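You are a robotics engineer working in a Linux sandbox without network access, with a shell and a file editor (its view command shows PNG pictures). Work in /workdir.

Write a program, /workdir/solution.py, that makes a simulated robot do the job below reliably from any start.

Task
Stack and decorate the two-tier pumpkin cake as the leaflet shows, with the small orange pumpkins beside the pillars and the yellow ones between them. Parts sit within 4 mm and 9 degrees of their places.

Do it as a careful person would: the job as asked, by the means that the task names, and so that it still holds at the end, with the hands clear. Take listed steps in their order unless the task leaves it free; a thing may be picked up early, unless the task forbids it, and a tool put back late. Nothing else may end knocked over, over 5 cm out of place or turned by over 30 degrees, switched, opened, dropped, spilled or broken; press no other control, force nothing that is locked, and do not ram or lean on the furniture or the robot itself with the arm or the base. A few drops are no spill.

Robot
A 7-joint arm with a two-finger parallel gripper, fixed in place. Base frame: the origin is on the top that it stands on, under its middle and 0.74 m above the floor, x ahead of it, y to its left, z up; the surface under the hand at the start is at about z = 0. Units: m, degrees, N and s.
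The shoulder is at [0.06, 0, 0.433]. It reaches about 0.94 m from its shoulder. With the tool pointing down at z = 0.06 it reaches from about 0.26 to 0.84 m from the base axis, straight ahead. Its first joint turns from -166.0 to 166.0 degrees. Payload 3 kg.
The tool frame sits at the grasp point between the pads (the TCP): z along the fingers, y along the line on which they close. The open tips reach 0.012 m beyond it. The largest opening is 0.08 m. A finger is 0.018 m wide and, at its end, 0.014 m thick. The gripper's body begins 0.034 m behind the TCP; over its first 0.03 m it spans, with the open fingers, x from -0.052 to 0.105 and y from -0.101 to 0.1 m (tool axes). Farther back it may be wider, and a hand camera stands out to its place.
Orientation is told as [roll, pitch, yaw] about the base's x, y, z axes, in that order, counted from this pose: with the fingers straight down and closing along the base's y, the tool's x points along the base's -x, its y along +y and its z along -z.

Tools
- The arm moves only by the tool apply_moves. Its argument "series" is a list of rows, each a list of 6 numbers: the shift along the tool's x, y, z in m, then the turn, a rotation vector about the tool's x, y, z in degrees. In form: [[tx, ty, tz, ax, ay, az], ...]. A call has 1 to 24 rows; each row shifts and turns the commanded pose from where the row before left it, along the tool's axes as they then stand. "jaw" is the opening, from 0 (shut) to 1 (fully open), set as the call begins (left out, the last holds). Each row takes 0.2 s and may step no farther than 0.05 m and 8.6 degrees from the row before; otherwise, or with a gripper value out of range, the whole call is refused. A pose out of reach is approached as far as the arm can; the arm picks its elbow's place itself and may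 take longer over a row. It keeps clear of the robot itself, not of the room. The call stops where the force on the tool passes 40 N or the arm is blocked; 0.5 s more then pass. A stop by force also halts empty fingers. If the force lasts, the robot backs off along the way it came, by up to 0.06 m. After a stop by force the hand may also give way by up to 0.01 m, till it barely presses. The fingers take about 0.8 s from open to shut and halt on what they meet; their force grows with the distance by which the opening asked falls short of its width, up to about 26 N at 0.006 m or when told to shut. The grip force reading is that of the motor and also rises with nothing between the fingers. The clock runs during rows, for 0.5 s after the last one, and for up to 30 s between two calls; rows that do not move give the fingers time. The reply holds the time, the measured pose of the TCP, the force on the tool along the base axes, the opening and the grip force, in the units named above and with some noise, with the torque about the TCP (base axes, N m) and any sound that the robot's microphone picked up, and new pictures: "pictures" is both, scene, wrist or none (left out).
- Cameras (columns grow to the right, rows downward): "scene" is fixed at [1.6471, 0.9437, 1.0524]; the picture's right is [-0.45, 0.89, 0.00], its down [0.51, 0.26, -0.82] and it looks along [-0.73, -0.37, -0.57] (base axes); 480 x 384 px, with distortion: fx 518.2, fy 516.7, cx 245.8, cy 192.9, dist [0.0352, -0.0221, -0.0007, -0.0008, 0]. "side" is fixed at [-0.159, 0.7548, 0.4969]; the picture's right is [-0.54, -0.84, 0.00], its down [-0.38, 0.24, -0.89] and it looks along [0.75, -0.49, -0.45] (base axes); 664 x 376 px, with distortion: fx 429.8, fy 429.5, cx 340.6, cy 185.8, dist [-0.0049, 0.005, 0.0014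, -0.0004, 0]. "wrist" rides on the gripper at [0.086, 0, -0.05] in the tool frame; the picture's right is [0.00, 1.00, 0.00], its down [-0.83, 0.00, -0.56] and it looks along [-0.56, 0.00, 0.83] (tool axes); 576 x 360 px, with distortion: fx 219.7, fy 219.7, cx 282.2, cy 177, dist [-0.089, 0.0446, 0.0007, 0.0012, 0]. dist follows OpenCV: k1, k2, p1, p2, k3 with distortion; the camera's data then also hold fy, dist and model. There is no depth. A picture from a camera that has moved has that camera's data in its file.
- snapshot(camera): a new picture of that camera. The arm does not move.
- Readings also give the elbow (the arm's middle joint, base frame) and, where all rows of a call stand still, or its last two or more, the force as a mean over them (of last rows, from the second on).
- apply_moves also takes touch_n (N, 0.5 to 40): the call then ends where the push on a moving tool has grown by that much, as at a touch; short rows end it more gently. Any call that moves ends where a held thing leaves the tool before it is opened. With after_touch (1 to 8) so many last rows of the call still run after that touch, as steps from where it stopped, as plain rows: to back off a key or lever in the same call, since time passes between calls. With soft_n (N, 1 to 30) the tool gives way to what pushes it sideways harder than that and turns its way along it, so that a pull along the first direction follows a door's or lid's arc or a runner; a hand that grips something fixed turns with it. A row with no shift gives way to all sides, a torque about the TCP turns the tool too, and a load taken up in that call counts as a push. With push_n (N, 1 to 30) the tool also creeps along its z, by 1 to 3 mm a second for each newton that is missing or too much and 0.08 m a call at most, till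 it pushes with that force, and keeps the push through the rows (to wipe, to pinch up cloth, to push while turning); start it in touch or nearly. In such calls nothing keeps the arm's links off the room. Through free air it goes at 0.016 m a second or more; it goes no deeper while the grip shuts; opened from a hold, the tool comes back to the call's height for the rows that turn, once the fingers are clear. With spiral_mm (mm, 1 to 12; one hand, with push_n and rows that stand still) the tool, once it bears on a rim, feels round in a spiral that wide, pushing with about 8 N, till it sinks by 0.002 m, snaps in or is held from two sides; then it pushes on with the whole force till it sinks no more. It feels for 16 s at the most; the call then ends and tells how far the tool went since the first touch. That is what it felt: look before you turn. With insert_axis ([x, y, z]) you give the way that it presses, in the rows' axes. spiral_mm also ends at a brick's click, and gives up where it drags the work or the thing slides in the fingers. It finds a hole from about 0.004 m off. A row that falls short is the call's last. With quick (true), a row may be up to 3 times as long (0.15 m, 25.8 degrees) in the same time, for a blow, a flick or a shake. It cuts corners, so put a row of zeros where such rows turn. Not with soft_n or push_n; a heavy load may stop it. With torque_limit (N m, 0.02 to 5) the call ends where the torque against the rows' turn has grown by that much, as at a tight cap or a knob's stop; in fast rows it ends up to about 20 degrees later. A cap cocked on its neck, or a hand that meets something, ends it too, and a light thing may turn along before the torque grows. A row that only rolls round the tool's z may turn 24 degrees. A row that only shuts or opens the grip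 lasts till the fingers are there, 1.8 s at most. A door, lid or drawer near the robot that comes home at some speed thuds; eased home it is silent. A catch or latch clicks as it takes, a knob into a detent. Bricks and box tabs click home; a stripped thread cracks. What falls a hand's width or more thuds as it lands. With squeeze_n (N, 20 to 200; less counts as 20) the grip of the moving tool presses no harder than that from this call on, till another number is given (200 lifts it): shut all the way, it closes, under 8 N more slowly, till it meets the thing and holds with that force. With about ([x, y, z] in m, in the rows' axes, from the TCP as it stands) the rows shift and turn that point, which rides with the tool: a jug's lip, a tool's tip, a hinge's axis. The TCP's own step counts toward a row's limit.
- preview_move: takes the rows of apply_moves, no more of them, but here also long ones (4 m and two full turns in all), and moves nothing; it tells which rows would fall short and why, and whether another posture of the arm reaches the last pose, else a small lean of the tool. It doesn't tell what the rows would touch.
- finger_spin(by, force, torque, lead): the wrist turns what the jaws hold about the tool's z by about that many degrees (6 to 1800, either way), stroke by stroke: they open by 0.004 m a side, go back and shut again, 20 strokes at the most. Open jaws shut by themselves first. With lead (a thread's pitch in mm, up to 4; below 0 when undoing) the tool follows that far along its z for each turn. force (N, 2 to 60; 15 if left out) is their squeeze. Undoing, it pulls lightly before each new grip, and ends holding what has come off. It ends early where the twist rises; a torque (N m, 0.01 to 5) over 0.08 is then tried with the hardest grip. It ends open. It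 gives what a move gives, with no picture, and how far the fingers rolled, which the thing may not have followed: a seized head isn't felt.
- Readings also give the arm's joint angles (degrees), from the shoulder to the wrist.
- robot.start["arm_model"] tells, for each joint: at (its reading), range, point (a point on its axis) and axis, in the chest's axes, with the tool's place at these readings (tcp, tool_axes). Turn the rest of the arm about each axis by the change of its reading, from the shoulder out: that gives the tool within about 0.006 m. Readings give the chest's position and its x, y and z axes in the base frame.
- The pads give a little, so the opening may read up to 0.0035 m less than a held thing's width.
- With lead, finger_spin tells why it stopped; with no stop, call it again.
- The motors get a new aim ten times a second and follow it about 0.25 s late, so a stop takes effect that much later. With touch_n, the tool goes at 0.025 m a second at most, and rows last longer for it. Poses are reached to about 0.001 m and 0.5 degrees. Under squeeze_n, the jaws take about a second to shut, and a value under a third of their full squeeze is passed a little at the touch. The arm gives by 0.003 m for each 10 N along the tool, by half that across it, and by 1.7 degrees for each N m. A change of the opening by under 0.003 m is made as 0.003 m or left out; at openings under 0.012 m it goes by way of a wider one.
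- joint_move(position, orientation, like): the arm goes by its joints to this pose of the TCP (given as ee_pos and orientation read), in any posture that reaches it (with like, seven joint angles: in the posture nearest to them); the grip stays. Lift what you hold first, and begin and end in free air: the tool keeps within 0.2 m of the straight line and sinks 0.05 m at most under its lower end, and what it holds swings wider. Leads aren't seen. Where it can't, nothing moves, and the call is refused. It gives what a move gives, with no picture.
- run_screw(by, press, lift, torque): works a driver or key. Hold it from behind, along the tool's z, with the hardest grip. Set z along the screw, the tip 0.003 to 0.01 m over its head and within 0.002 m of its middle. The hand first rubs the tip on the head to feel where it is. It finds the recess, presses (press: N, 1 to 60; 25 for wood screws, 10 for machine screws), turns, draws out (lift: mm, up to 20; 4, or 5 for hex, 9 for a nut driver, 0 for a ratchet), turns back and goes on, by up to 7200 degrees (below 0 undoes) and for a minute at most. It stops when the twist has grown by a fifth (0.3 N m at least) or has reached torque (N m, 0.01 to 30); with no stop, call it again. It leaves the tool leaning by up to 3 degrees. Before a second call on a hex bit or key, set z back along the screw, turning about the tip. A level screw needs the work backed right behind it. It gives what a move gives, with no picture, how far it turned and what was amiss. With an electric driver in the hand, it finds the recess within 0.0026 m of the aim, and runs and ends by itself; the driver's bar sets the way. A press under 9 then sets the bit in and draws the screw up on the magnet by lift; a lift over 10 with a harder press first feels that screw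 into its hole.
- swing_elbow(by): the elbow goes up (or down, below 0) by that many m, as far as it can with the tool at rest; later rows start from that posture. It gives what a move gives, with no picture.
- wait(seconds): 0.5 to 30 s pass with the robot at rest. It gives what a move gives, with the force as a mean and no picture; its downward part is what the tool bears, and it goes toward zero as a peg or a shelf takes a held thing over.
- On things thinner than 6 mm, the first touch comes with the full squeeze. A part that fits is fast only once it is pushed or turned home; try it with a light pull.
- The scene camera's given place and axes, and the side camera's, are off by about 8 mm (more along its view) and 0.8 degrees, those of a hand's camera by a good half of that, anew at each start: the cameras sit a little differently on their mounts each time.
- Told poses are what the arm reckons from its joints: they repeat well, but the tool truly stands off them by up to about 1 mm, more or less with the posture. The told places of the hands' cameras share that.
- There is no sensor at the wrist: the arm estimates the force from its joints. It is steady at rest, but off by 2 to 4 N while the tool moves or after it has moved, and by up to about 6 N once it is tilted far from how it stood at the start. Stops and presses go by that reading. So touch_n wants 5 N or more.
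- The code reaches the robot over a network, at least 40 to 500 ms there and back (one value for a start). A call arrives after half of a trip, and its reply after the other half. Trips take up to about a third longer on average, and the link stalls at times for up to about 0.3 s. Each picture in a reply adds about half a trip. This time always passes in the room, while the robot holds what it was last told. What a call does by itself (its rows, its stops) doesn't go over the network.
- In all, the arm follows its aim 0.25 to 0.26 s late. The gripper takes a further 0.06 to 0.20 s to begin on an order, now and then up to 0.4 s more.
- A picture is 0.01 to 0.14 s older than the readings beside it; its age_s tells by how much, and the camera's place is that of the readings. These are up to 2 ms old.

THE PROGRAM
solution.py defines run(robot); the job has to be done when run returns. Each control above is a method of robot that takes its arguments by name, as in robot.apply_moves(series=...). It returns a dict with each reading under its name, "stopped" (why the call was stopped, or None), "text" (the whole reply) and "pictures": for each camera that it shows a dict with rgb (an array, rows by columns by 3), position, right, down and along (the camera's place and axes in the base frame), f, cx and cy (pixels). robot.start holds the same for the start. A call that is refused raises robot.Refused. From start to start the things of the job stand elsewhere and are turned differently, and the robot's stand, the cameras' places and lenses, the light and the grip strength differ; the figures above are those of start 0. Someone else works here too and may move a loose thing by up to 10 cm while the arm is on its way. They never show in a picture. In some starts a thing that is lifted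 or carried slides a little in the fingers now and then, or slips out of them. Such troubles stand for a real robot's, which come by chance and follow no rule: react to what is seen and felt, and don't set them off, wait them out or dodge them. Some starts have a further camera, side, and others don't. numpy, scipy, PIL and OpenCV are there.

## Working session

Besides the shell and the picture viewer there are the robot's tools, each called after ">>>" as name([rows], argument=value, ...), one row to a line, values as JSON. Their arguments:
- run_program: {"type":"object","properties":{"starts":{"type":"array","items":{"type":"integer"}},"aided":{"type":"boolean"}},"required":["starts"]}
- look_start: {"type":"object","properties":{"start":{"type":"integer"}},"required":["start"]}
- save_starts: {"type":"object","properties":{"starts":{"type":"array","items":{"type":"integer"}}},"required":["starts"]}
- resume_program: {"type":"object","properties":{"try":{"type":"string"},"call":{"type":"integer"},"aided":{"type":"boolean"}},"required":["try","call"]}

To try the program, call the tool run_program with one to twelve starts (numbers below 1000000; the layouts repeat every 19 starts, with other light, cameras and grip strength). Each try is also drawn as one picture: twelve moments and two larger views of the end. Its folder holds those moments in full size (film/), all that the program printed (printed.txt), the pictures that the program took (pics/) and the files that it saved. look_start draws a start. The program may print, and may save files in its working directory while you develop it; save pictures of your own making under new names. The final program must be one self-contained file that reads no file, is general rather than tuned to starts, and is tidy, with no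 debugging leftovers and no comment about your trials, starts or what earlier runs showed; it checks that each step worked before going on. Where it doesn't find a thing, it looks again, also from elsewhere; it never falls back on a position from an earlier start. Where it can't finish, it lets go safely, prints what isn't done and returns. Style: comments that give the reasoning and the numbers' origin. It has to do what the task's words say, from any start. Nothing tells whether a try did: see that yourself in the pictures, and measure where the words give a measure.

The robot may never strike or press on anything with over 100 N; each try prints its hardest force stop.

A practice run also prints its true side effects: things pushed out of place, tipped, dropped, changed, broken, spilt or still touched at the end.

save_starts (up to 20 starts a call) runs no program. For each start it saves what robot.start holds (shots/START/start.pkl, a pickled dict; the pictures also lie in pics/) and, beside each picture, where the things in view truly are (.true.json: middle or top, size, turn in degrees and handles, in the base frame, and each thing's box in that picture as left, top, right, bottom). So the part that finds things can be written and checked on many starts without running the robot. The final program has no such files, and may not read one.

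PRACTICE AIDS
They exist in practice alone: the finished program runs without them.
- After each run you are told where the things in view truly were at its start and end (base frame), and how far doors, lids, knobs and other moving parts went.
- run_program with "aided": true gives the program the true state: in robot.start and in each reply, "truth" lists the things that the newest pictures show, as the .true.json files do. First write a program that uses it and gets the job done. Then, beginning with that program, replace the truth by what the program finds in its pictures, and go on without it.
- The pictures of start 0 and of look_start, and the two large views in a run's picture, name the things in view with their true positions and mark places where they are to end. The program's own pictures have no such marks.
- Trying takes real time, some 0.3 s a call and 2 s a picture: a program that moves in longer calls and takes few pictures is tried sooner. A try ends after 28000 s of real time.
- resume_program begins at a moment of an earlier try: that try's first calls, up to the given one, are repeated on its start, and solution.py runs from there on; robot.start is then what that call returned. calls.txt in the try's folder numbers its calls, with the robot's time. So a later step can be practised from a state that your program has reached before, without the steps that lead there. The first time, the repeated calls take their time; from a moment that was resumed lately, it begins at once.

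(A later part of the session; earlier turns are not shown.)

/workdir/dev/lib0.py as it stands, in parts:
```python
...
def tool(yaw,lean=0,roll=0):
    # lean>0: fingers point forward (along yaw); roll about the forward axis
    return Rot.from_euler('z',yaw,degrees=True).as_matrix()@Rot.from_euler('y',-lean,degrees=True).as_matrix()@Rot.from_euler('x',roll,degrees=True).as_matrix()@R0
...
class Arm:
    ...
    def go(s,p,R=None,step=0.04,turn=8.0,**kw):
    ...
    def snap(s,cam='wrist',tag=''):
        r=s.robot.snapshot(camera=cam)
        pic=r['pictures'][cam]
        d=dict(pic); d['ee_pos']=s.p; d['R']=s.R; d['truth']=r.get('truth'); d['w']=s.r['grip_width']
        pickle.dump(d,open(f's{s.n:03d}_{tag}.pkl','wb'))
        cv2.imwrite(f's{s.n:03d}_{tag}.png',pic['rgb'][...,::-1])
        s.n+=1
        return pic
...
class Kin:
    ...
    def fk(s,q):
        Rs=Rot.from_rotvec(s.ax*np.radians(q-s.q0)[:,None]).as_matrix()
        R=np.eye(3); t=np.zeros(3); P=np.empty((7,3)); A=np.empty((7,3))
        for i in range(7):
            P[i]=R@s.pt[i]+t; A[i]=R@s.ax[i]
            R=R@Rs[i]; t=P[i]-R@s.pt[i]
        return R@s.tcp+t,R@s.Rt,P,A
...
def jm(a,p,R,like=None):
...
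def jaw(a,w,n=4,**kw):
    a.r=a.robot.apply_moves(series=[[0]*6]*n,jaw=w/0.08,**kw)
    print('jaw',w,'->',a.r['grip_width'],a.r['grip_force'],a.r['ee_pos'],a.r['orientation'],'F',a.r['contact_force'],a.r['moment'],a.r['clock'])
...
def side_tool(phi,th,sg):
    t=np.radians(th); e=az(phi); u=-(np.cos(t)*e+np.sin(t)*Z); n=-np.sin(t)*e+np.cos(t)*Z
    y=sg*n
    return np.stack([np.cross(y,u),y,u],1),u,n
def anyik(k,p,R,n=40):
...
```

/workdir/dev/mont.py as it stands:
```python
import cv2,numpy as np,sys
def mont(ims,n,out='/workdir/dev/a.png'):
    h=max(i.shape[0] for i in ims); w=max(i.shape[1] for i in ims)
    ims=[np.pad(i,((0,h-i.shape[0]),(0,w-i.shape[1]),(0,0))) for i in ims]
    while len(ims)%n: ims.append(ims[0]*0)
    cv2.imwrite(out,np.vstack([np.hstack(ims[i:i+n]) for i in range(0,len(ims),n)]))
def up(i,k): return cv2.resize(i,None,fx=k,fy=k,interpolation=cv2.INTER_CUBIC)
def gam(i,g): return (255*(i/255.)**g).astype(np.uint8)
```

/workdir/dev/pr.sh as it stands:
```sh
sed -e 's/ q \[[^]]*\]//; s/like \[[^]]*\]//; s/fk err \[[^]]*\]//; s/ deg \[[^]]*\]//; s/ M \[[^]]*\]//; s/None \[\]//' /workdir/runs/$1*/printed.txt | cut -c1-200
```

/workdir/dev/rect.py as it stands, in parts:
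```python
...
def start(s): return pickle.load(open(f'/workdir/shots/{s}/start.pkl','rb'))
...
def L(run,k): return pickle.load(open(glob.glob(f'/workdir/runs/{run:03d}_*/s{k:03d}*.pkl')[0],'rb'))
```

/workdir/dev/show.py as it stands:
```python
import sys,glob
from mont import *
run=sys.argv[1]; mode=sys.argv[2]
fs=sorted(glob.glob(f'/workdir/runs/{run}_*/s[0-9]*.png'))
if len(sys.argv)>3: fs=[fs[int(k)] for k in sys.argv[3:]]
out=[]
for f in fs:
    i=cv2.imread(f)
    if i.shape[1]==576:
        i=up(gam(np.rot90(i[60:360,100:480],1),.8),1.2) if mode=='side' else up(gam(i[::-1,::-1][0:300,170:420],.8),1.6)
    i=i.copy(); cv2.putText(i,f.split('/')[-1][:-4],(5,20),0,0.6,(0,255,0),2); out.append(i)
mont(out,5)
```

View /workdir/start0/pics/000_scene.png

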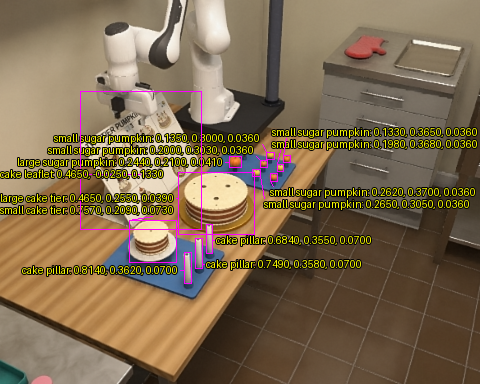

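View /workdir/start0/pics/000_side.png

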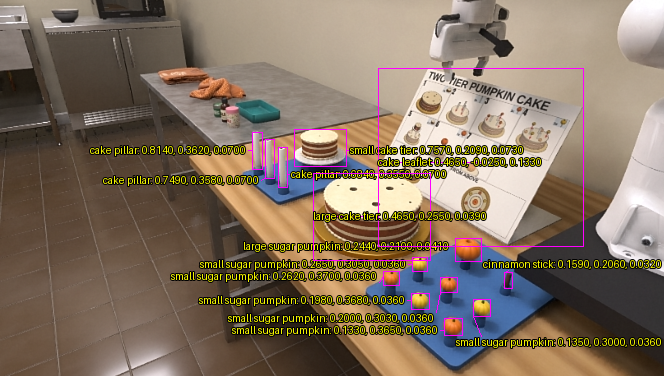

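```bash
cd /workdir/dev; cat > lay.py <<'E'
import json,glob,numpy as np
def things(s):
    out={}
    for f in sorted(glob.glob(f'/workdir/shots/{s}/pics/*.true.json')):
        for t in json.load(open(f))['things']:
            l=out.setdefault(t['name'],[])
            if not any(u['centre']==t['centre'] for u in l): l.append(t)
    return out
if __name__=='__main__':
  for s in range(19):
    t=things(s); C=t['large cake tier'][0]; T=t['small cake tier'][0]; Lf=t['cake leaflet'][0]
    d=np.array(C['centre'][:2])-T['centre'][:2]; by=(T['yaw'])%360-180; cy=C['yaw']%360-180
    print(s,'T',T['centre'][:2],'by',by,'cy',cy,'dist %.3f'%np.linalg.norm(d),'dir rel board %.0f'%((np.degrees(np.arctan2(d[1],d[0]))-by)%360),'leaf',Lf['centre'][:2],Lf['yaw'],'reach %.3f'%np.hypot(T['centre'][0]-.06,T['centre'][1]),'side' if glob.glob(f'/workdir/shots/{s}/pics/*side.png') else '')
E
python3 lay.py; python3 - <<'E'
import pickle,numpy as np
st=pickle.load(open('/workdir/shots/0/start.pkl','rb'))
print(st['arm_model']); print(st.keys())
E
```

```text
0 T [0.757, 0.209] by 3.0 cy 0.0 dist 0.296 dir rel board 168 leaf [0.465, -0.025] 180.0 reach 0.728 side
1 T [0.676, -0.42] by -40.0 cy -45.0 dist 0.311 dir rel board 171 leaf [0.275, -0.379] 134.0 reach 0.746 side
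2 T [0.733, 0.237] by -5.0 cy 0.0 dist 0.269 dir rel board 181 leaf [0.403, -0.033] 173.0 reach 0.714 side
3 T [0.736, 0.23] by 5.0 cy 0.0 dist 0.272 dir rel board 170 leaf [0.487, -0.025] -176.0 reach 0.714 side
{'at': [-38.68, -4.44, 35.89, 146.41, 4.28, 37.21, -6.38], 'range': [[-164.0, 164.0], [-99.0, 99.0], [-164.0, 164.0], [6.0, 174.0], [-164.0, 164.0], [-33.0, 179.0], [-209.0, 119.0]], 'point': [[0.06, 0.0, 0.0], [0.06, 0.0, 0.0], [0.0409, 0.0153, 0.3151], [0.1231, 0.0114, 0.3203], [0.42, -0.0151, 0.0645], [0.42, -0.0151, 0.0645], [0.5076, -0.0248, -0.0424]], 'axis': [[0.0, 0.0, 1.0], [0.625, 0.7806, 0.0], [-0.0605, 0.0484, 0.997], [0.05, 0.9977, -0.0454], [0.6019, -0.0664, -0.7958], [0.1094, 0.994, -0.0002], [0.0011, -0.0003, -1.0]], 'slides': [False, False, False, False, False, False, False], 'tcp': [0.5077, -0.0248, -0.1424], 'tool_axes': [[-1.0, -0.0017, -0.0011], [-0.0017, 1.0, -0.0003], [0.0011, -0.0003, -1.0]]}
dict_keys(['stopped', 'text', 'clock', 'ee_pos', 'orientation', 'contact_force', 'moment', 'grip_width', 'grip_force', 'joint angles', 'elbow', 'chest position', 'chest axes', 'pictures', 'arm_model'])Traceback (most recent call last):
  File "/workdir/dev/lay.py", line 11, in <module>
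    t=things(s); C=t['large cake tier'][0]; T=t['small cake tier'][0]; Lf=t['cake leaflet'][0]
                                                                          ~^^^^^^^^^^^^^^^^
KeyError: 'cake leaflet'
```

```bash
cd /workdir; ls runs/007_start0 runs/007_start0/film; sh dev/pr.sh 007 | head -60
```

```text
runs/007_start0:
calls.txt
film
film.png
pics
printed.txt
s000_pre.pkl
s000_pre.png
s001_pre.pkl
s001_pre.png
s002_in.pkl
s002_in.png
s003_in.pkl
s003_in.png
s004_a5.pkl
s004_a5.png
s005_a10.pkl
s005_a10.png
s006_a15.pkl
s006_a15.png
s007_a15.pkl
s007_a15.png
s008_a16.pkl
s008_a16.png
s009_a17.pkl
s009_a17.png
s010_a18.pkl
s010_a18.png
s011_a19.pkl
s011_a19.png
s012_a21.pkl
s012_a21.png
s013_a23.pkl
s013_a23.png
s014_shut.pkl
s014_shut.png
s015_shut.pkl
s015_shut.png
s016_lift.pkl
s016_lift.png
s017_lift.pkl
s017_lift.png
s018_level.pkl
s018_level.png
s019_level.pkl
s019_level.png
s020_.pkl
s020_.png
solution.py

runs/007_start0/film:
00_0s.png
01_16s.png
02_38s.png
03_54s.png
04_77s.png
05_93s.png
06_118s.png
07_140s.png
08_166s.png
09_184s.png
10_212s.png
11_224s.png
jaw 0.08 -> 0.0796 0.2 [0.4282, 0.2756, 0.2398] [-0.5, -25.2, 25.2] F [0.6, -0.3, 0.3] [0.13, 0.27, -0.03] 168.2
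go [0.4282 0.2756 0.3398] err mm [-0.2  0.5 -0.2] F [1.1, -0.5, -0.4] w 0.0796 0.2 t 170.0 
jm [0.7046 0.2562 0.2493] err [ 0.4 -0.2 -0. ]   F [-0.8, -4.4, -0.1] t 174.5 None
go [0.7046 0.2562 0.0993] err mm [ 0.5 -0.2  0.8] F [0.7, -4.0, 0.4] w 0.0796 0.1 t 181.2 
go [0.7233 0.2394 0.083 ] err mm [-0.3 -0.5  0.1] F [0.0, -2.9, 0.9] w 0.0796 0.0 t 183.8 
go [0.7214 0.2411 0.0954] err mm [ 0.   0.3 -0.2] F [1.1, -3.8, -2.0] w 0.0799 0.2 t 186.1 
go [0.7203 0.242  0.1052] err mm [ 0.7 -0.   0.8] F [0.7, -3.6, -3.3] w 0.0799 0.1 t 187.9 
go [0.7198 0.2425 0.1146] err mm [-0.   0.2  0.7] F [0.4, -3.9, -2.1] w 0.0799 0.3 t 189.7 
go [0.7185 0.2436 0.1099] err mm [ 0.3 -0.3  0.3] F [0.5, -4.8, -0.2] w 0.0698 0.5 t 191.0 
go [0.718  0.2441 0.1067] err mm [0.1 0.6 0. ] F [0.1, -5.0, -0.2] w 0.0598 0.0 t 192.4 
go [0.7173 0.2447 0.1035] err mm [ 0.6 -0.1 -0.1] F [-0.3, -4.1, 0.2] w 0.0497 0.2 t 193.8 
go [0.7165 0.2454 0.1003] err mm [-0.1  0.1  0.2] F [0.3, -3.7, 0.4] w 0.04 0.1 t 195.2 
go [0.7156 0.2462 0.0972] err mm [-0.1 -0.  -0.1] F [0.4, -4.8, 0.2] w 0.0299 0.1 t 196.5 
go [0.7151 0.2467 0.0958] err mm [ 0.2 -0.3 -0.6] F [0.8, -3.8, -0.1] w 0.0198 0.0 t 198.2 
go [0.7148 0.247  0.0953] err mm [-0.2  0.5 -0.2] F [0.6, -3.6, 0.4] w 0.0119 0.0 t 199.6 
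go [0.7146 0.2472 0.0948] err mm [0.1 0.2 0.3] F [0.5, -3.7, 0.2] w 0.0119 0.1 t 200.9 
jaw 0 -> 0.0 19.9 [0.7145, 0.2473, 0.0947] [65.1, 0.0, -131.9] F [0.6, -3.5, 0.3] [0.03, 0.12, 0.21] 202.8
go [0.7146 0.2472 0.1348] err mm [-0.4 -0.1 -1.1] F [0.5, -5.1, -0.6] w 0.0 20.2 t 205.9 
go [0.7146 0.2472 0.1948] err mm [ 0.1  0.5 -0.4] F [1.3, -5.8, -4.0] w 0.0 20.1 t 209.8 
clock: 211.5
ee_pos: [0.7147, 0.2477, 0.1943]
orientation: [89.8, -0.2, -132.1]
contact_force: [1.2, -5.8, -4.3]
mean force: [1.29, -5.77, -4.14]
moment: [-0.14, -0.33, 0.16]
grip_width: 0.0
grip_force: 20.9
joint angles: [45.6, 56.0, -11.0, 91.4, -92.1, 77.6, -122.4]
elbow: [0.2861, 0.2081, 0.5428]
chest position: [-0.0001, -0.0001, 0.433]
chest axes: [[1.0, 0.0, 0.0], [0.0, 1.0, 0.0], [0.0, 0.0, 1.0]]
TRUTH small cake [([0.773, 0.194, 0.075], -176.0, 12, [0.023, 0.128])]
TRUTH small cake [([0.773, 0.194, 0.075], -176.0, 12, [0.023, 0.128])]
```

```bash
cd /workdir/dev; sed -i "s/Lf=t\['cake leaflet'\]\[0\]/Lf=t.get('cake leaflet',[dict(centre=[0,0],yaw=0)])[0]/" lay.py; python3 lay.py; sed -n '/^def run/,$p' ../runs/007_start0/solution.py; python3 show.py 007 side 2 4 5 6 8 9 10 11 12 13
```

```text
0 T [0.757, 0.209] by 3.0 cy 0.0 dist 0.296 dir rel board 168 leaf [0.465, -0.025] 180.0 reach 0.728 side
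1 T [0.676, -0.42] by -40.0 cy -45.0 dist 0.311 dir rel board 171 leaf [0.275, -0.379] 134.0 reach 0.746 side
2 T [0.733, 0.237] by -5.0 cy 0.0 dist 0.269 dir rel board 181 leaf [0.403, -0.033] 173.0 reach 0.714 side
3 T [0.736, 0.23] by 5.0 cy 0.0 dist 0.272 dir rel board 170 leaf [0.487, -0.025] -176.0 reach 0.714 side
4 T [0.763, 0.248] by 0.0 cy 0.0 dist 0.298 dir rel board 179 leaf [0, 0] 0 reach 0.745 side
5 T [0.775, 0.211] by 1.0 cy 0.0 dist 0.313 dir rel board 171 leaf [0, 0] 0 reach 0.745 side
6 T [0.749, 0.232] by 3.0 cy 0.0 dist 0.285 dir rel board 172 leaf [0.462, -0.028] 179.0 reach 0.727 side
7 T [0.757, 0.234] by 11.0 cy 0.0 dist 0.293 dir rel board 165 leaf [0.436, -0.031] -174.0 reach 0.735 side
8 T [0.734, 0.234] by -6.0 cy 0.0 dist 0.270 dir rel board 182 leaf [0, 0] 0 reach 0.713 side
def run(robot):
    a=Arm(robot); st=pickle.load(open('/workdir/shots/0/start.pkl','rb')); a.kin=Kin(st)
    T=np.array([0.757,0.209,0]); phi=138; sg=1; e=az(phi); o=0.013
    def pose(al,th,w,back=0,drop=0):
        R,u,n=side_tool(phi,th,sg); al=np.radians(al)
        rim=T+(-0.03+0.098*np.cos(al))*e+(0.052+0.098*np.sin(al)-drop)*Z
        return rim+w/2*n-(0.012-o+back)*u,R
    def both(tag): a.snap(tag=tag); a.snap('scene',tag)
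    jaw(a,0.08); a.go(a.p+0.1*Z)
    p,R=pose(0,33,0.08,0.03,0.002)
    jm(a,p+0.15*Z,R,like=np.array([31,50,0,88,-86,56,-129.]))
    a.go(p,R,step=0.02,touch_n=8); both('pre')
    a.go(*pose(0,33,0.08,0,0.002),step=0.005,touch_n=8); both('in')
    for al,th,w in ((5,28,0.08),(10,24,0.08),(15,20,0.08),(15,20,0.07),(16,21,0.06),(17,22,0.05),(18,23,0.04),(19,24,0.03),(21,25,0.02),(23,25,0.012)):
        a.go(*pose(al,th,w),step=0.003,turn=1.5,jaw=w/0.08); a.snap(tag=f'a{al}')
    a.go(*pose(25,25,0.004),step=0.003); jaw(a,0); both('shut')
    p,R=a.cmd
    a.go(p+0.04*Z,R,step=0.005); both('lift')
    a.go(p+0.1*Z,side_tool(phi,0,sg)[0],step=0.006,turn=2); a.r=robot.wait(seconds=1); print(a.r['text']); both('level'); a.snap('side'); tr(a,'small cake')
    a.r=robot.wait(seconds=10); tr(a,'small cake')Traceback (most recent call last):
  File "/workdir/dev/lay.py", line 11, in <module>
    t=things(s); C=t['large cake tier'][0]; T=t['small cake tier'][0]; Lf=t.get('cake leaflet',[dict(centre=[0,0],yaw=0)])[0]
                   ~^^^^^^^^^^^^^^^^^^^
KeyError: 'large cake tier'
```

View /workdir/dev/a.png

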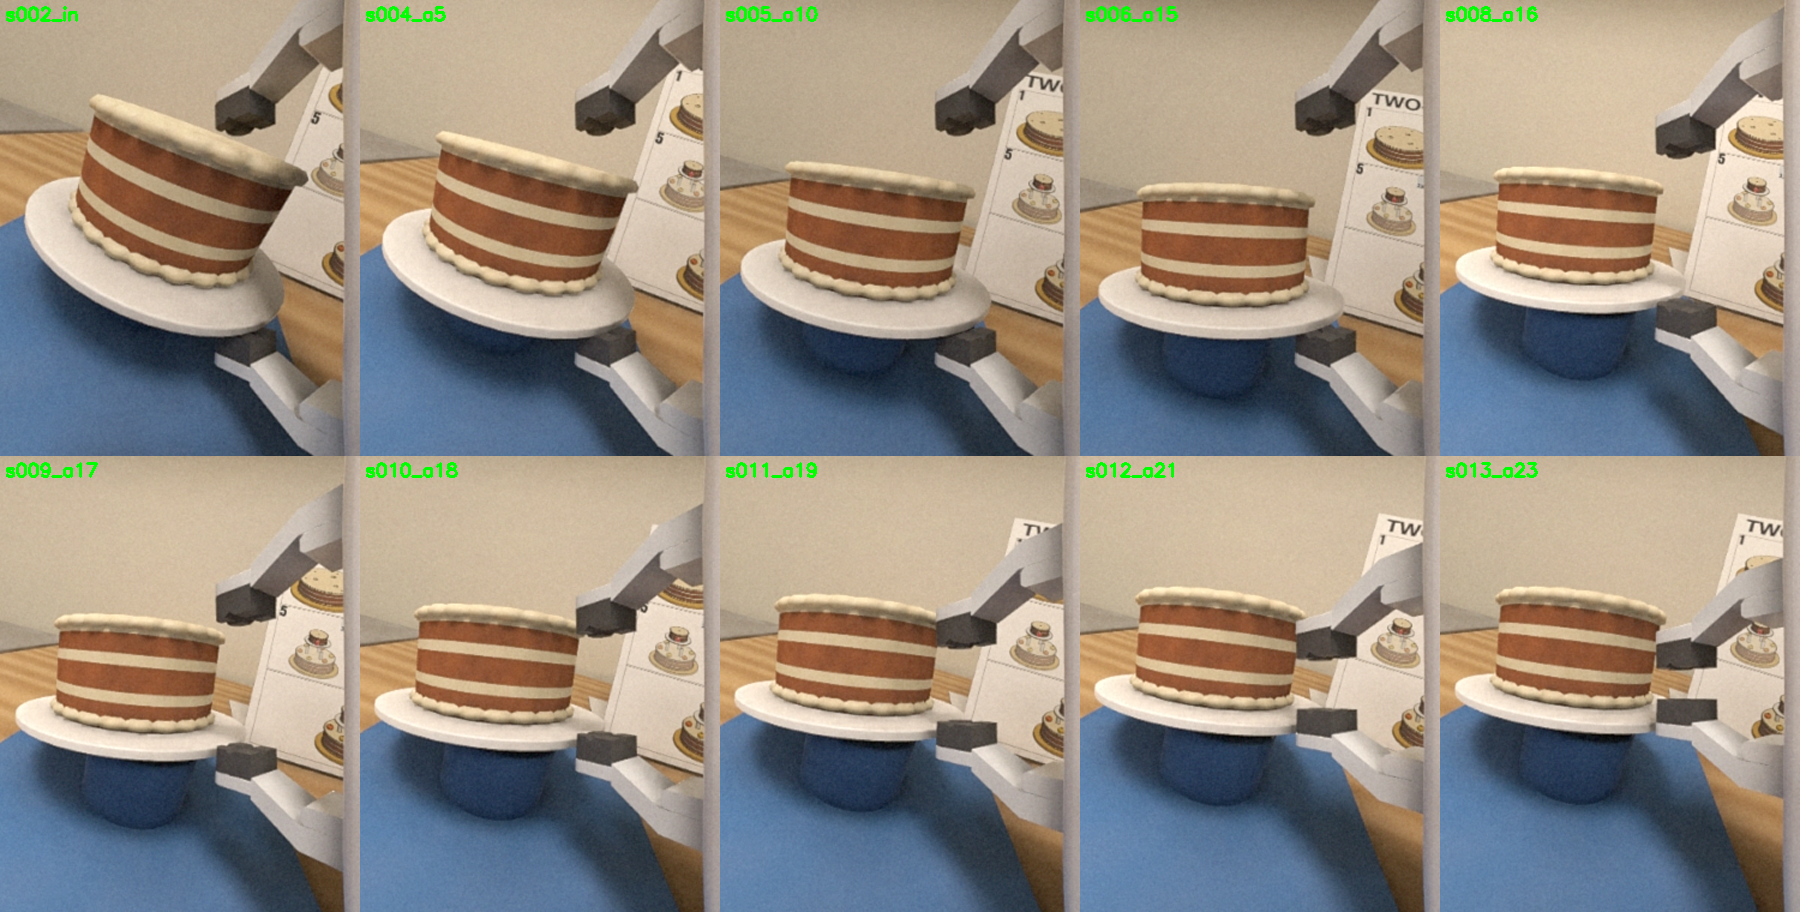

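```bash
cd /workdir/dev; python3 - <<'E'
from rect import *
for k in range(0,15):
    p=L(7,k); print(k,[(t['centre'],t['tilt'],t['foot_top_z'],t['yaw']) for t in p['truth'] if 'small cake' in t['name']],p['w'])
from lay import things
for s in range(9,19):
    t=things(s); C=t.get('large cake tier',[dict(centre=[0.474,-0.184],yaw=135)])[0]; T=t['small cake tier'][0]; Lf=t.get('cake leaflet',[dict(centre=[0,0],yaw=0)])[0]
    d=np.array(C['centre'][:2])-T['centre'][:2]; by=(T['yaw'])%360-180; cy=C['yaw']%360-180
    print(s,'T',T['centre'][:2],'by',by,'cy',cy,'dist %.3f'%np.linalg.norm(d),'dir rel board %.0f'%((np.degrees(np.arctan2(d[1],d[0]))-by)%360),'leaf',Lf['centre'][:2],Lf['yaw'],'reach %.3f'%np.hypot(T['centre'][0]-.06,T['centre'][1]),'side' if glob.glob(f'/workdir/shots/{s}/pics/*side.png') else '')
E
```

```text
0 [([0.757, 0.209, 0.073], 0, [0.04, 0.106], -177.0)] 0.0796
1 [([0.757, 0.209, 0.073], 0, [0.04, 0.106], -177.0)] 0.0796
2 [([0.757, 0.209, 0.073], 0, [0.04, 0.106], -177.0)] 0.0796
3 [([0.757, 0.209, 0.073], 0, [0.04, 0.106], -177.0)] 0.0796
4 [([0.76, 0.206, 0.075], 4, [0.035, 0.115], -177.0)] 0.0799
5 [([0.763, 0.203, 0.077], 10, [0.028, 0.126], -177.0)] 0.0799
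6 [([0.766, 0.2, 0.078], 15, [0.022, 0.135], -176.0)] 0.0799
7 [([0.768, 0.199, 0.078], 15, [0.021, 0.134], -176.0)] 0.0698
8 [([0.773, 0.194, 0.075], 12, [0.023, 0.128], -176.0)] 0.0598
9 [([0.773, 0.194, 0.075], 12, [0.023, 0.128], -176.0)] 0.0497
10 [([0.773, 0.194, 0.075], 12, [0.023, 0.128], -176.0)] 0.04
11 [([0.773, 0.194, 0.075], 12, [0.023, 0.128], -176.0)] 0.0299
12 [([0.773, 0.194, 0.075], 12, [0.023, 0.128], -176.0)] 0.0198
13 [([0.773, 0.194, 0.075], 12, [0.023, 0.128], -176.0)] 0.0119
14 [([0.773, 0.194, 0.075], 12, [0.023, 0.128], -176.0)] 0.0
9 T [0.657, -0.397] by -49.0 cy -45 dist 0.281 dir rel board 180 leaf [0, 0] 0 reach 0.717 side
10 T [0.74, 0.229] by -12.0 cy 0.0 dist 0.276 dir rel board 187 leaf [0, 0] 0 reach 0.718 side
11 T [0.781, 0.246] by 11.0 cy 0.0 dist 0.316 dir rel board 167 leaf [0.449, -0.026] 178.0 reach 0.762 side
12 T [0.766, 0.165] by -1.0 cy 0.0 dist 0.304 dir rel board 173 leaf [0.483, -0.079] 178.0 reach 0.725 side
13 T [0.717, 0.237] by -4.0 cy 0.0 dist 0.253 dir rel board 180 leaf [0.473, -0.028] 180.0 reach 0.698 side
14 T [0.82, 0.237] by 24.0 cy 0.0 dist 0.355 dir rel board 153 leaf [0, 0] 0 reach 0.796 side
15 T [0.798, 0.186] by 14.0 cy 0.0 dist 0.334 dir rel board 163 leaf [0.435, -0.077] 178.0 reach 0.761 side
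16 T [0.753, 0.24] by 5.0 cy 0.0 dist 0.288 dir rel board 172 leaf [0.437, -0.025] 178.0 reach 0.733 side
17 T [0.81, 0.198] by 15.0 cy 0.0 dist 0.345 dir rel board 164 leaf [0.417, -0.075] -175.0 reach 0.776 side
18 T [0.759, 0.237] by 1.0 cy 0.0 dist 0.295 dir rel board 175 leaf [0.488, -0.028] 179.0 reach 0.738 side
```

```bash
cd /workdir; cat dev/lib0.py > solution.py; cat >> solution.py <<'E'
def run(robot):
    a=Arm(robot); st=pickle.load(open('/workdir/shots/0/start.pkl','rb')); a.kin=Kin(st)
    a.go(a.p+0.1*Z); jaw(a,0.004)
    P=np.array([0.80,-0.08,0])
    for sg,like in ((1,[0,50,0,88,-86,56,-129.]),(-1,[0,50,0,88,-86,56,51.])):
        phi=130
        R,u,n=side_tool(phi,40,sg)
        if not jm(a,P+0.25*Z,R,like=np.array(like)): continue
        for th,ro in ((55,0),(45,0),(35,0),(25,0),(15,0),(25,15),(25,-15)):
            R,u,n=side_tool(phi,th,sg); R=Rot.from_rotvec(u*np.radians(ro)).as_matrix()@R
            t=np.radians(th); z=0.101*np.cos(t)-0.034*np.sin(t)
            a.go(P+(z+0.022)*Z,R,step=0.02)
            a.r=robot.wait(seconds=0.5); F0=np.array(a.r['mean force'])
            a.go(P+(z-0.02)*Z,R,step=0.002,touch_n=7)
            a.r=robot.wait(seconds=0.5); F=np.array(a.r['mean force'])
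            print('PROBE',sg,th,ro,'z',a.p[2],'spec',round(z,4),'F',np.round(F-F0,1),a.r['moment'])
            a.go(P+(z+0.035)*Z,R,step=0.02)
        a.snap('scene'); a.go(P+0.3*Z,R)
E
```

```text
(no output)
```

>>> run_program(starts=[0], aided=true)

```text
start 0: the program ran to its end; ended at 89 s after 78 calls; force stops 0; side effects: none; picture: runs/009_start0/film.png
truly, at the start (base frame, m): cake pillar middle [0.684, 0.355, 0.07], turned -177.0 degrees; cake pillar middle [0.749, 0.358, 0.07], turned -177.0 degrees; cake pillar middle [0.814, 0.362, 0.07], turned -177.0 degrees; small sugar pumpkin middle [0.262, 0.37, 0.036], turned -178.0 degrees; small sugar pumpkin middle [0.198, 0.368, 0.036], turned -178.0 degrees; small sugar pumpkin middle [0.2, 0.303, 0.036], turned -178.0 degrees; small sugar pumpkin middle [0.265, 0.305, 0.036], turned -178.0 degrees; small sugar pumpkin middle [0.133, 0.365, 0.036], turned -178.0 degrees; small sugar pumpkin middle [0.135, 0.3, 0.036], turned -178.0 degrees; small cake tier middle [0.757, 0.209, 0.073], turned -177.0 degrees; large sugar pumpkin middle [0.244, 0.21, 0.041], turned -178.0 degrees; cinnamon stick middle [0.159, 0.206, 0.032], turned -178.0 degrees; cake leaflet middle [0.465, -0.025, 0.133], turned 180.0 degrees; large cake tier middle [0.465, 0.255, 0.039], turned -180.0 degrees
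truly, at the end (base frame, m): cake pillar middle [0.684, 0.355, 0.07], turned -177.0 degrees; cake pillar middle [0.749, 0.358, 0.07], turned -177.0 degrees; cake pillar middle [0.814, 0.362, 0.07], turned -177.0 degrees; small sugar pumpkin middle [0.262, 0.37, 0.036], turned -178.0 degrees; small sugar pumpkin middle [0.198, 0.368, 0.036], turned -178.0 degrees; small sugar pumpkin middle [0.2, 0.303, 0.036], turned -178.0 degrees; small sugar pumpkin middle [0.265, 0.305, 0.036], turned -178.0 degrees; small sugar pumpkin middle [0.133, 0.365, 0.036], turned -178.0 degrees; small sugar pumpkin middle [0.135, 0.3, 0.036], turned -178.0 degrees; small cake tier middle [0.757, 0.209, 0.073], turned -177.0 degrees; large sugar pumpkin middle [0.244, 0.21, 0.041], turned -178.0 degrees; cinnamon stick middle [0.159, 0.206, 0.032], turned -178.0 degrees; cake leaflet middle [0.465, -0.025, 0.133], turned 180.0 degrees
omething, up to 40 N']
go [ 0.8    -0.08    0.0992] err mm [-211.3   34.4  256. ] deg [ 4.1 55.7 28.1] F [0.1, -1.2, 1.0] M [0.03, 0.17, -0.08] w 0.0043 0.1 q [-29   0  29 134 -40  42 -41] t 77.6 stopped in row 2: the arm was blocked (forearm on something outside); the commanded pose is now the measured one ['the forearm leant on something, up to 35 N']
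go [ 0.8    -0.08    0.0572] err mm [-209.1   35.3  299.5] deg [ 3.9 55.1 27.8] F [0.1, -1.7, 0.8] M [0.0, 0.1, -0.03] w 0.0043 0.1 q [-29   0  29 134 -41  42 -40] t 80.0 stopped in row 3: the arm was blocked (forearm on something outside); the commanded pose is now the measured one ['the forearm leant on something, up to 50 N']
PROBE -1 25 15 z 0.3571 spec 0.0772 F [-0.  -0.4 -0.5] [-0.03, 0.11, -0.07]
go [ 0.8    -0.08    0.1122] err mm [-206.8   36.3  245.5] deg [ 3.4 54.2 27.7] F [0.0, -1.6, 0.4] M [0.03, 0.18, -0.15] w 0.0043 0.1 q [-29   0  29 134 -42  41 -39] t 82.2 stopped in row 2: the arm was blocked (forearm on something outside); the commanded pose is now the measured one ['the forearm leant on something, up to 45 N']
go [ 0.8    -0.08    0.0992] err mm [-204.7   37.2  259. ] deg [16.7 36.4  6.5] F [0.3, -2.3, 1.2] M [0.11, 0.29, -0.03] w 0.0043 0.1 q [-29   0  29 134 -44  40 -37] t 83.2 stopped in row 2: the arm was blocked (forearm on something outside); the commanded pose is now the measured one ['the forearm leant on something, up to 52 N']
go [ 0.8    -0.08    0.0572] err mm [-202.5   38.1  302.9] deg [16.5 36.1  6.5] F [0.5, -2.4, 0.3] M [0.08, 0.18, -0.03] w 0.0043 0.0 q [-29   0  29 134 -44  41 -36] t 85.7 stopped in row 3: the arm was blocked (forearm on something outside); the commanded pose is now the measured one ['the forearm leant on something, up to 46 N']
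PROBE -1 25 -15 z 0.3605 spec 0.0772 F [ 0.4 -0.4 -0.7] [0.12, 0.29, -0.07]
go [ 0.8    -0.08    0.1122] err mm [-200.4   38.9  249.3] deg [16.  35.2  6.6] F [0.5, -2.9, -0.6] M [0.06, 0.09, -0.08] w 0.0043 0.0 q [-29   0  29 134 -46  40 -35] t 87.8 stopped in row 2: the arm was blocked (forearm on something outside); the commanded pose is now the measured one ['the forearm leant on something, up to 44 N']
go [ 0.8  -0.08  0.3 ] err mm [-197.2   39.5   64.2] deg [15.5 34.5  6.7] F [-0.1, -3.3, 0.0] M [0.01, 0.03, -0.09] w 0.0043 0.1 q [-29   0  29 134 -46  40 -34] t 89.1 stopped in row 2: the arm was blocked (forearm on something outside); the commanded pose is now the measured one ['the forearm leant on something, up to 35 N']
```

```bash
cd /workdir; head -8 runs/009_start0/printed.txt | cut -c1-400; cat runs/009_start0/calls.txt | head
```

```text
go [ 0.5078 -0.0248  0.3907] err mm [-0.5  0.2  0.2] deg [-0.   0.   0.1] F [0.2, -0.4, 1.3] M [-0.03, 0.01, -0.13] w 0.0799 0.0 q [-36 -17  32 141  11  54 -12] t 1.3 None []
jaw 0.004 -> 0.0043 0.1 [0.5075, -0.0247, 0.3906] [0.0, -0.1, 0.1] F [0.5, -0.2, 1.6] [-0.04, 0.04, -0.13] 3.6
jm [ 0.8  -0.08  0.25] err [-209.6   24.2  141. ] deg [  54.8  -61.8 -140.9] like [  -4.   39.    2.   96.  -83.   36. -155.] q [-34.0, -2.3, 30.5, 128.6, -13.0, 49.3, -51.2] fk err [ 0.  -0.2  0.2] F [0.4, -0.5, 2.6] t 5.8 the arm was blocked (forearm on something outside); the commanded pose is now the measured one
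go [ 0.8    -0.08    0.0521] err mm [-206.4   24.7  341.5] deg [  41.1  -49.8 -149.6] F [-0.1, -0.2, 1.9] M [0.02, 0.19, -0.12] w 0.0043 0.0 q [-34  -2  30 128 -14  49 -51] t 6.8 stopped in row 2: the arm was blocked (forearm on something outside); the commanded pose is now the measured one ['the forearm leant on something, up to 43 N']
go [ 0.8    -0.08    0.0101] err mm [-204.6   25.4  384.7] deg [  41.2  -49.8 -148.3] F [0.4, -2.2, 2.2] M [0.14, 0.13, 0.03] w 0.0043 0.0 q [-34  -2  30 128 -14  49 -51] t 9.3 stopped in row 3: the arm was blocked (forearm on something outside); the commanded pose is now the measured one ['the forearm leant on something, up to 41 N']
PROBE 1 55 0 z 0.3943 spec 0.0301 F [-0.3 -1.5  0.4] [0.18, 0.12, 0.01]
go [ 0.8    -0.08    0.0651] err mm [-203.4   25.6  331. ] deg [  41.4  -49.9 -147.4] F [-0.1, -1.6, 1.6] M [0.12, 0.08, 0.08] w 0.0043 0.0 q [-34  -2  30 128 -15  49 -52] t 11.4 stopped in row 2: the arm was blocked (forearm on something outside); the commanded pose is now the measured one ['the forearm leant on something, up to 37 N']
go [ 0.8    -0.08    0.0694] err mm [-201.6   25.8  327.7] deg [  51.4  -58.1 -140.1] F [-0.4, -1.5, 1.0] M [0.0, 0.06, 0.05] w 0.0043 0.0 q [-34  -2  31 128 -16  48 -52] t 12.4 stopped in row 2: the arm was blocked (forearm on something outside); the commanded pose is now the measured one ['the forearm leant on something, up to 39 N']
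1 1.3 s apply_moves
2 3.6 s apply_moves
3 5.8 s joint_move
4 6.8 s apply_moves
5 8.0 s wait
6 9.3 s apply_moves
7 10.4 s wait
8 11.4 s apply_moves
9 12.4 s apply_moves
10 13.5 s wait
```

View /workdir/runs/009_start0/film.png

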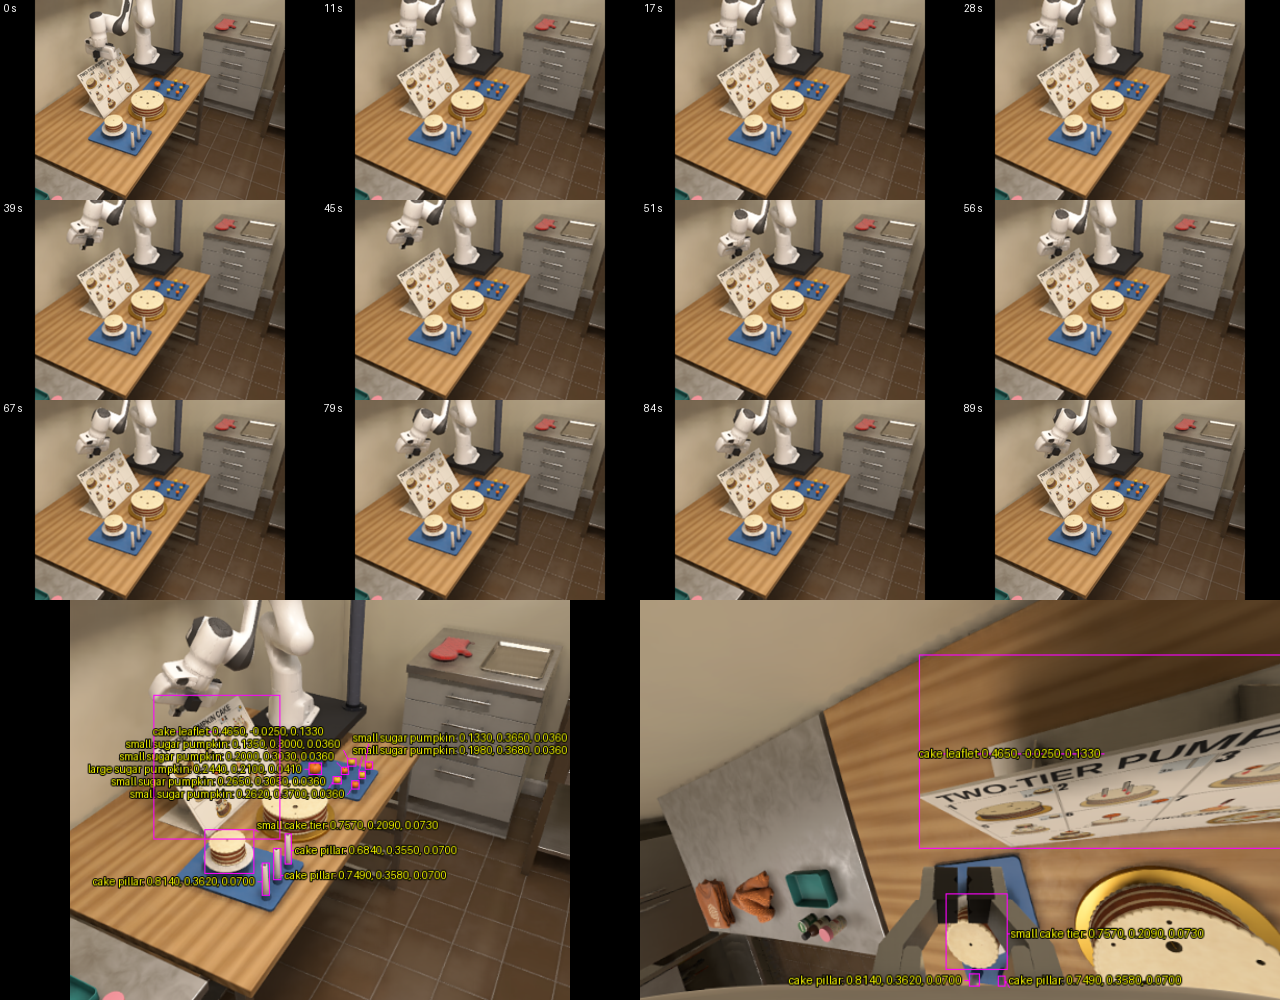

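```bash
cd /workdir; grep -h "leant" runs/00[3-8]*/printed.txt | cut -c1-330; cat dev/lib0.py > solution.py; cat >> solution.py <<'E'
def run(robot):
    a=Arm(robot); a.kin=Kin(robot.start)
    for q in ([-34.0,-2.3,30.5,128.6,-13.0,49.3,-51.2],[-29,0,29,134,-40,42,-41],[-36,-17,32,141,11,54,-12]):
        print(np.round(a.kin.fk(np.array(q,float))[2],3))
    a.go(a.p+0.03*Z)
    jm(a,[0.45,0.3,0.35],tool(0,0))
    R=tool(-90,90)
    jm(a,[0.45,0.25,0.40],tool(-60,70)); a.snap(tag='a')
    jm(a,[0.45,0.22,0.45],tool(-80,110)); a.snap(tag='b')
    jm(a,[0.45,0.25,0.50],tool(-90,135)); a.snap(tag='c')
    jm(a,[0.55,0.25,0.50],tool(-50,135)); a.snap(tag='d')
E
```

```text
the forearm leant on something, up to 24 N
```

>>> run_program(starts=[0], aided=true)

```text
start 0: the program ran to its end; ended at 5 s after 6 calls; force stops 0; side effects: none; picture: runs/010_start0/film.png
truly, at the start (base frame, m): cake pillar middle [0.684, 0.355, 0.07], turned -177.0 degrees; cake pillar middle [0.749, 0.358, 0.07], turned -177.0 degrees; cake pillar middle [0.814, 0.362, 0.07], turned -177.0 degrees; small sugar pumpkin middle [0.262, 0.37, 0.036], turned -178.0 degrees; small sugar pumpkin middle [0.198, 0.368, 0.036], turned -178.0 degrees; small sugar pumpkin middle [0.2, 0.303, 0.036], turned -178.0 degrees; small sugar pumpkin middle [0.265, 0.305, 0.036], turned -178.0 degrees; small sugar pumpkin middle [0.133, 0.365, 0.036], turned -178.0 degrees; small sugar pumpkin middle [0.135, 0.3, 0.036], turned -178.0 degrees; small cake tier middle [0.757, 0.209, 0.073], turned -177.0 degrees; large sugar pumpkin middle [0.244, 0.21, 0.041], turned -178.0 degrees; cinnamon stick middle [0.159, 0.206, 0.032], turned -178.0 degrees; cake leaflet middle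 [0.465, -0.025, 0.133], turned 180.0 degrees; large cake tier middle [0.465, 0.255, 0.039], turned -180.0 degrees
truly, at the end (base frame, m): cake pillar middle [0.684, 0.355, 0.07], turned -177.0 degrees; cake pillar middle [0.749, 0.358, 0.07], turned -177.0 degrees; cake pillar middle [0.814, 0.362, 0.07], turned -177.0 degrees; small sugar pumpkin middle [0.262, 0.37, 0.036], turned -178.0 degrees; small sugar pumpkin middle [0.198, 0.368, 0.036], turned -178.0 degrees; small sugar pumpkin middle [0.2, 0.303, 0.036], turned -178.0 degrees; small sugar pumpkin middle [0.265, 0.305, 0.036], turned -178.0 degrees; small sugar pumpkin middle [0.133, 0.365, 0.036], turned -178.0 degrees; small sugar pumpkin middle [0.135, 0.3, 0.036], turned -178.0 degrees; small cake tier middle [0.757, 0.209, 0.073], turned -177.0 degrees; large sugar pumpkin middle [0.244, 0.21, 0.041], turned -178.0 degrees; cinnamon stick middle [0.159, 0.206, 0.032], turned -178.0 degrees; large cake tier middle [0.465, 0.255, 0.039], turned -180.0 degrees; cake leaflet middle [0.465, -0.025, 0.133], turned 180.0 degrees; decoration board middle [0.202, 0.258, 0.017], turned -178.0 degrees
[[ 0.06  -0.     0.433]
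 [ 0.06  -0.     0.433]
 [ 0.049  0.007  0.749]
 [ 0.132  0.002  0.752]
 [ 0.488 -0.023  0.589]
 [ 0.488 -0.023  0.589]
 [ 0.583 -0.037  0.489]]
[[ 0.06  -0.     0.433]
 [ 0.06  -0.     0.433]
 [ 0.06  -0.     0.749]
 [ 0.142 -0.     0.749]
 [ 0.476 -0.     0.542]
 [ 0.476 -0.     0.542]
 [ 0.572 -0.004  0.442]]
[[ 0.06  -0.     0.433]
 [ 0.06  -0.     0.433]
 [-0.015  0.054  0.735]
 [ 0.065  0.05   0.756]
 [ 0.419 -0.007  0.596]
 [ 0.419 -0.007  0.596]
 [ 0.505 -0.025  0.489]]
go [ 0.5078 -0.0248  0.3207] err mm [-0.2 -0.2  0.3] deg [0. 0. 0.] F [0.2, -1.2, -0.6] M [0.07, 0.1, -0.26] w 0.0799 0.0 q [-38  -9  35 145   8  42  -9] t 0.9 None []
jm [0.45 0.3  0.35] err [-0.3  0.  -0.5] deg [ 0.2  0.2 -0.1] like [ 38.  -3.   0. 135.  -0.  48.  38.] q [29.3, -3.3, 8.2, 135.5, 1.0, 47.9, 36.9] fk err [-0.3 -0.1 -0.5] F [1.4, -1.4, 1.8] t 3.9 None
NO IK [0.45 0.25 0.4 ] [ 6.36110936e-15 -7.00000000e+01 -6.00000000e+01]
NO IK [0.45 0.22 0.45] [180. -70. 100.]
NO IK [0.45 0.25 0.5 ] [180. -45.  90.]
NO IK [0.55 0.25 0.5 ] [180. -45. 130.]
```

```bash
cd /workdir; cat dev/lib0.py > solution.py; cat >> solution.py <<'E'
def run(robot):
    a=Arm(robot); a.kin=Kin(robot.start)
    a.go(a.p+0.03*Z)
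    jm(a,[0.45,0.3,0.35],tool(0,0))
    for p,R in (([0.6,0.25,0.45],tool(-30,70)),([0.6,0.25,0.5],tool(-45,90)),([0.55,0.25,0.55],tool(-70,100))):
        qs=anyik(a.kin,np.array(p),R,20); print(np.round(qs))
        if qs:
            q=min(qs,key=lambda q:np.abs(q-a.r['joint angles']).sum()+3*abs(q[2]))
            jm(a,p,R,like=q); a.snap(tag='a')
E
```

```text
(no output)
```

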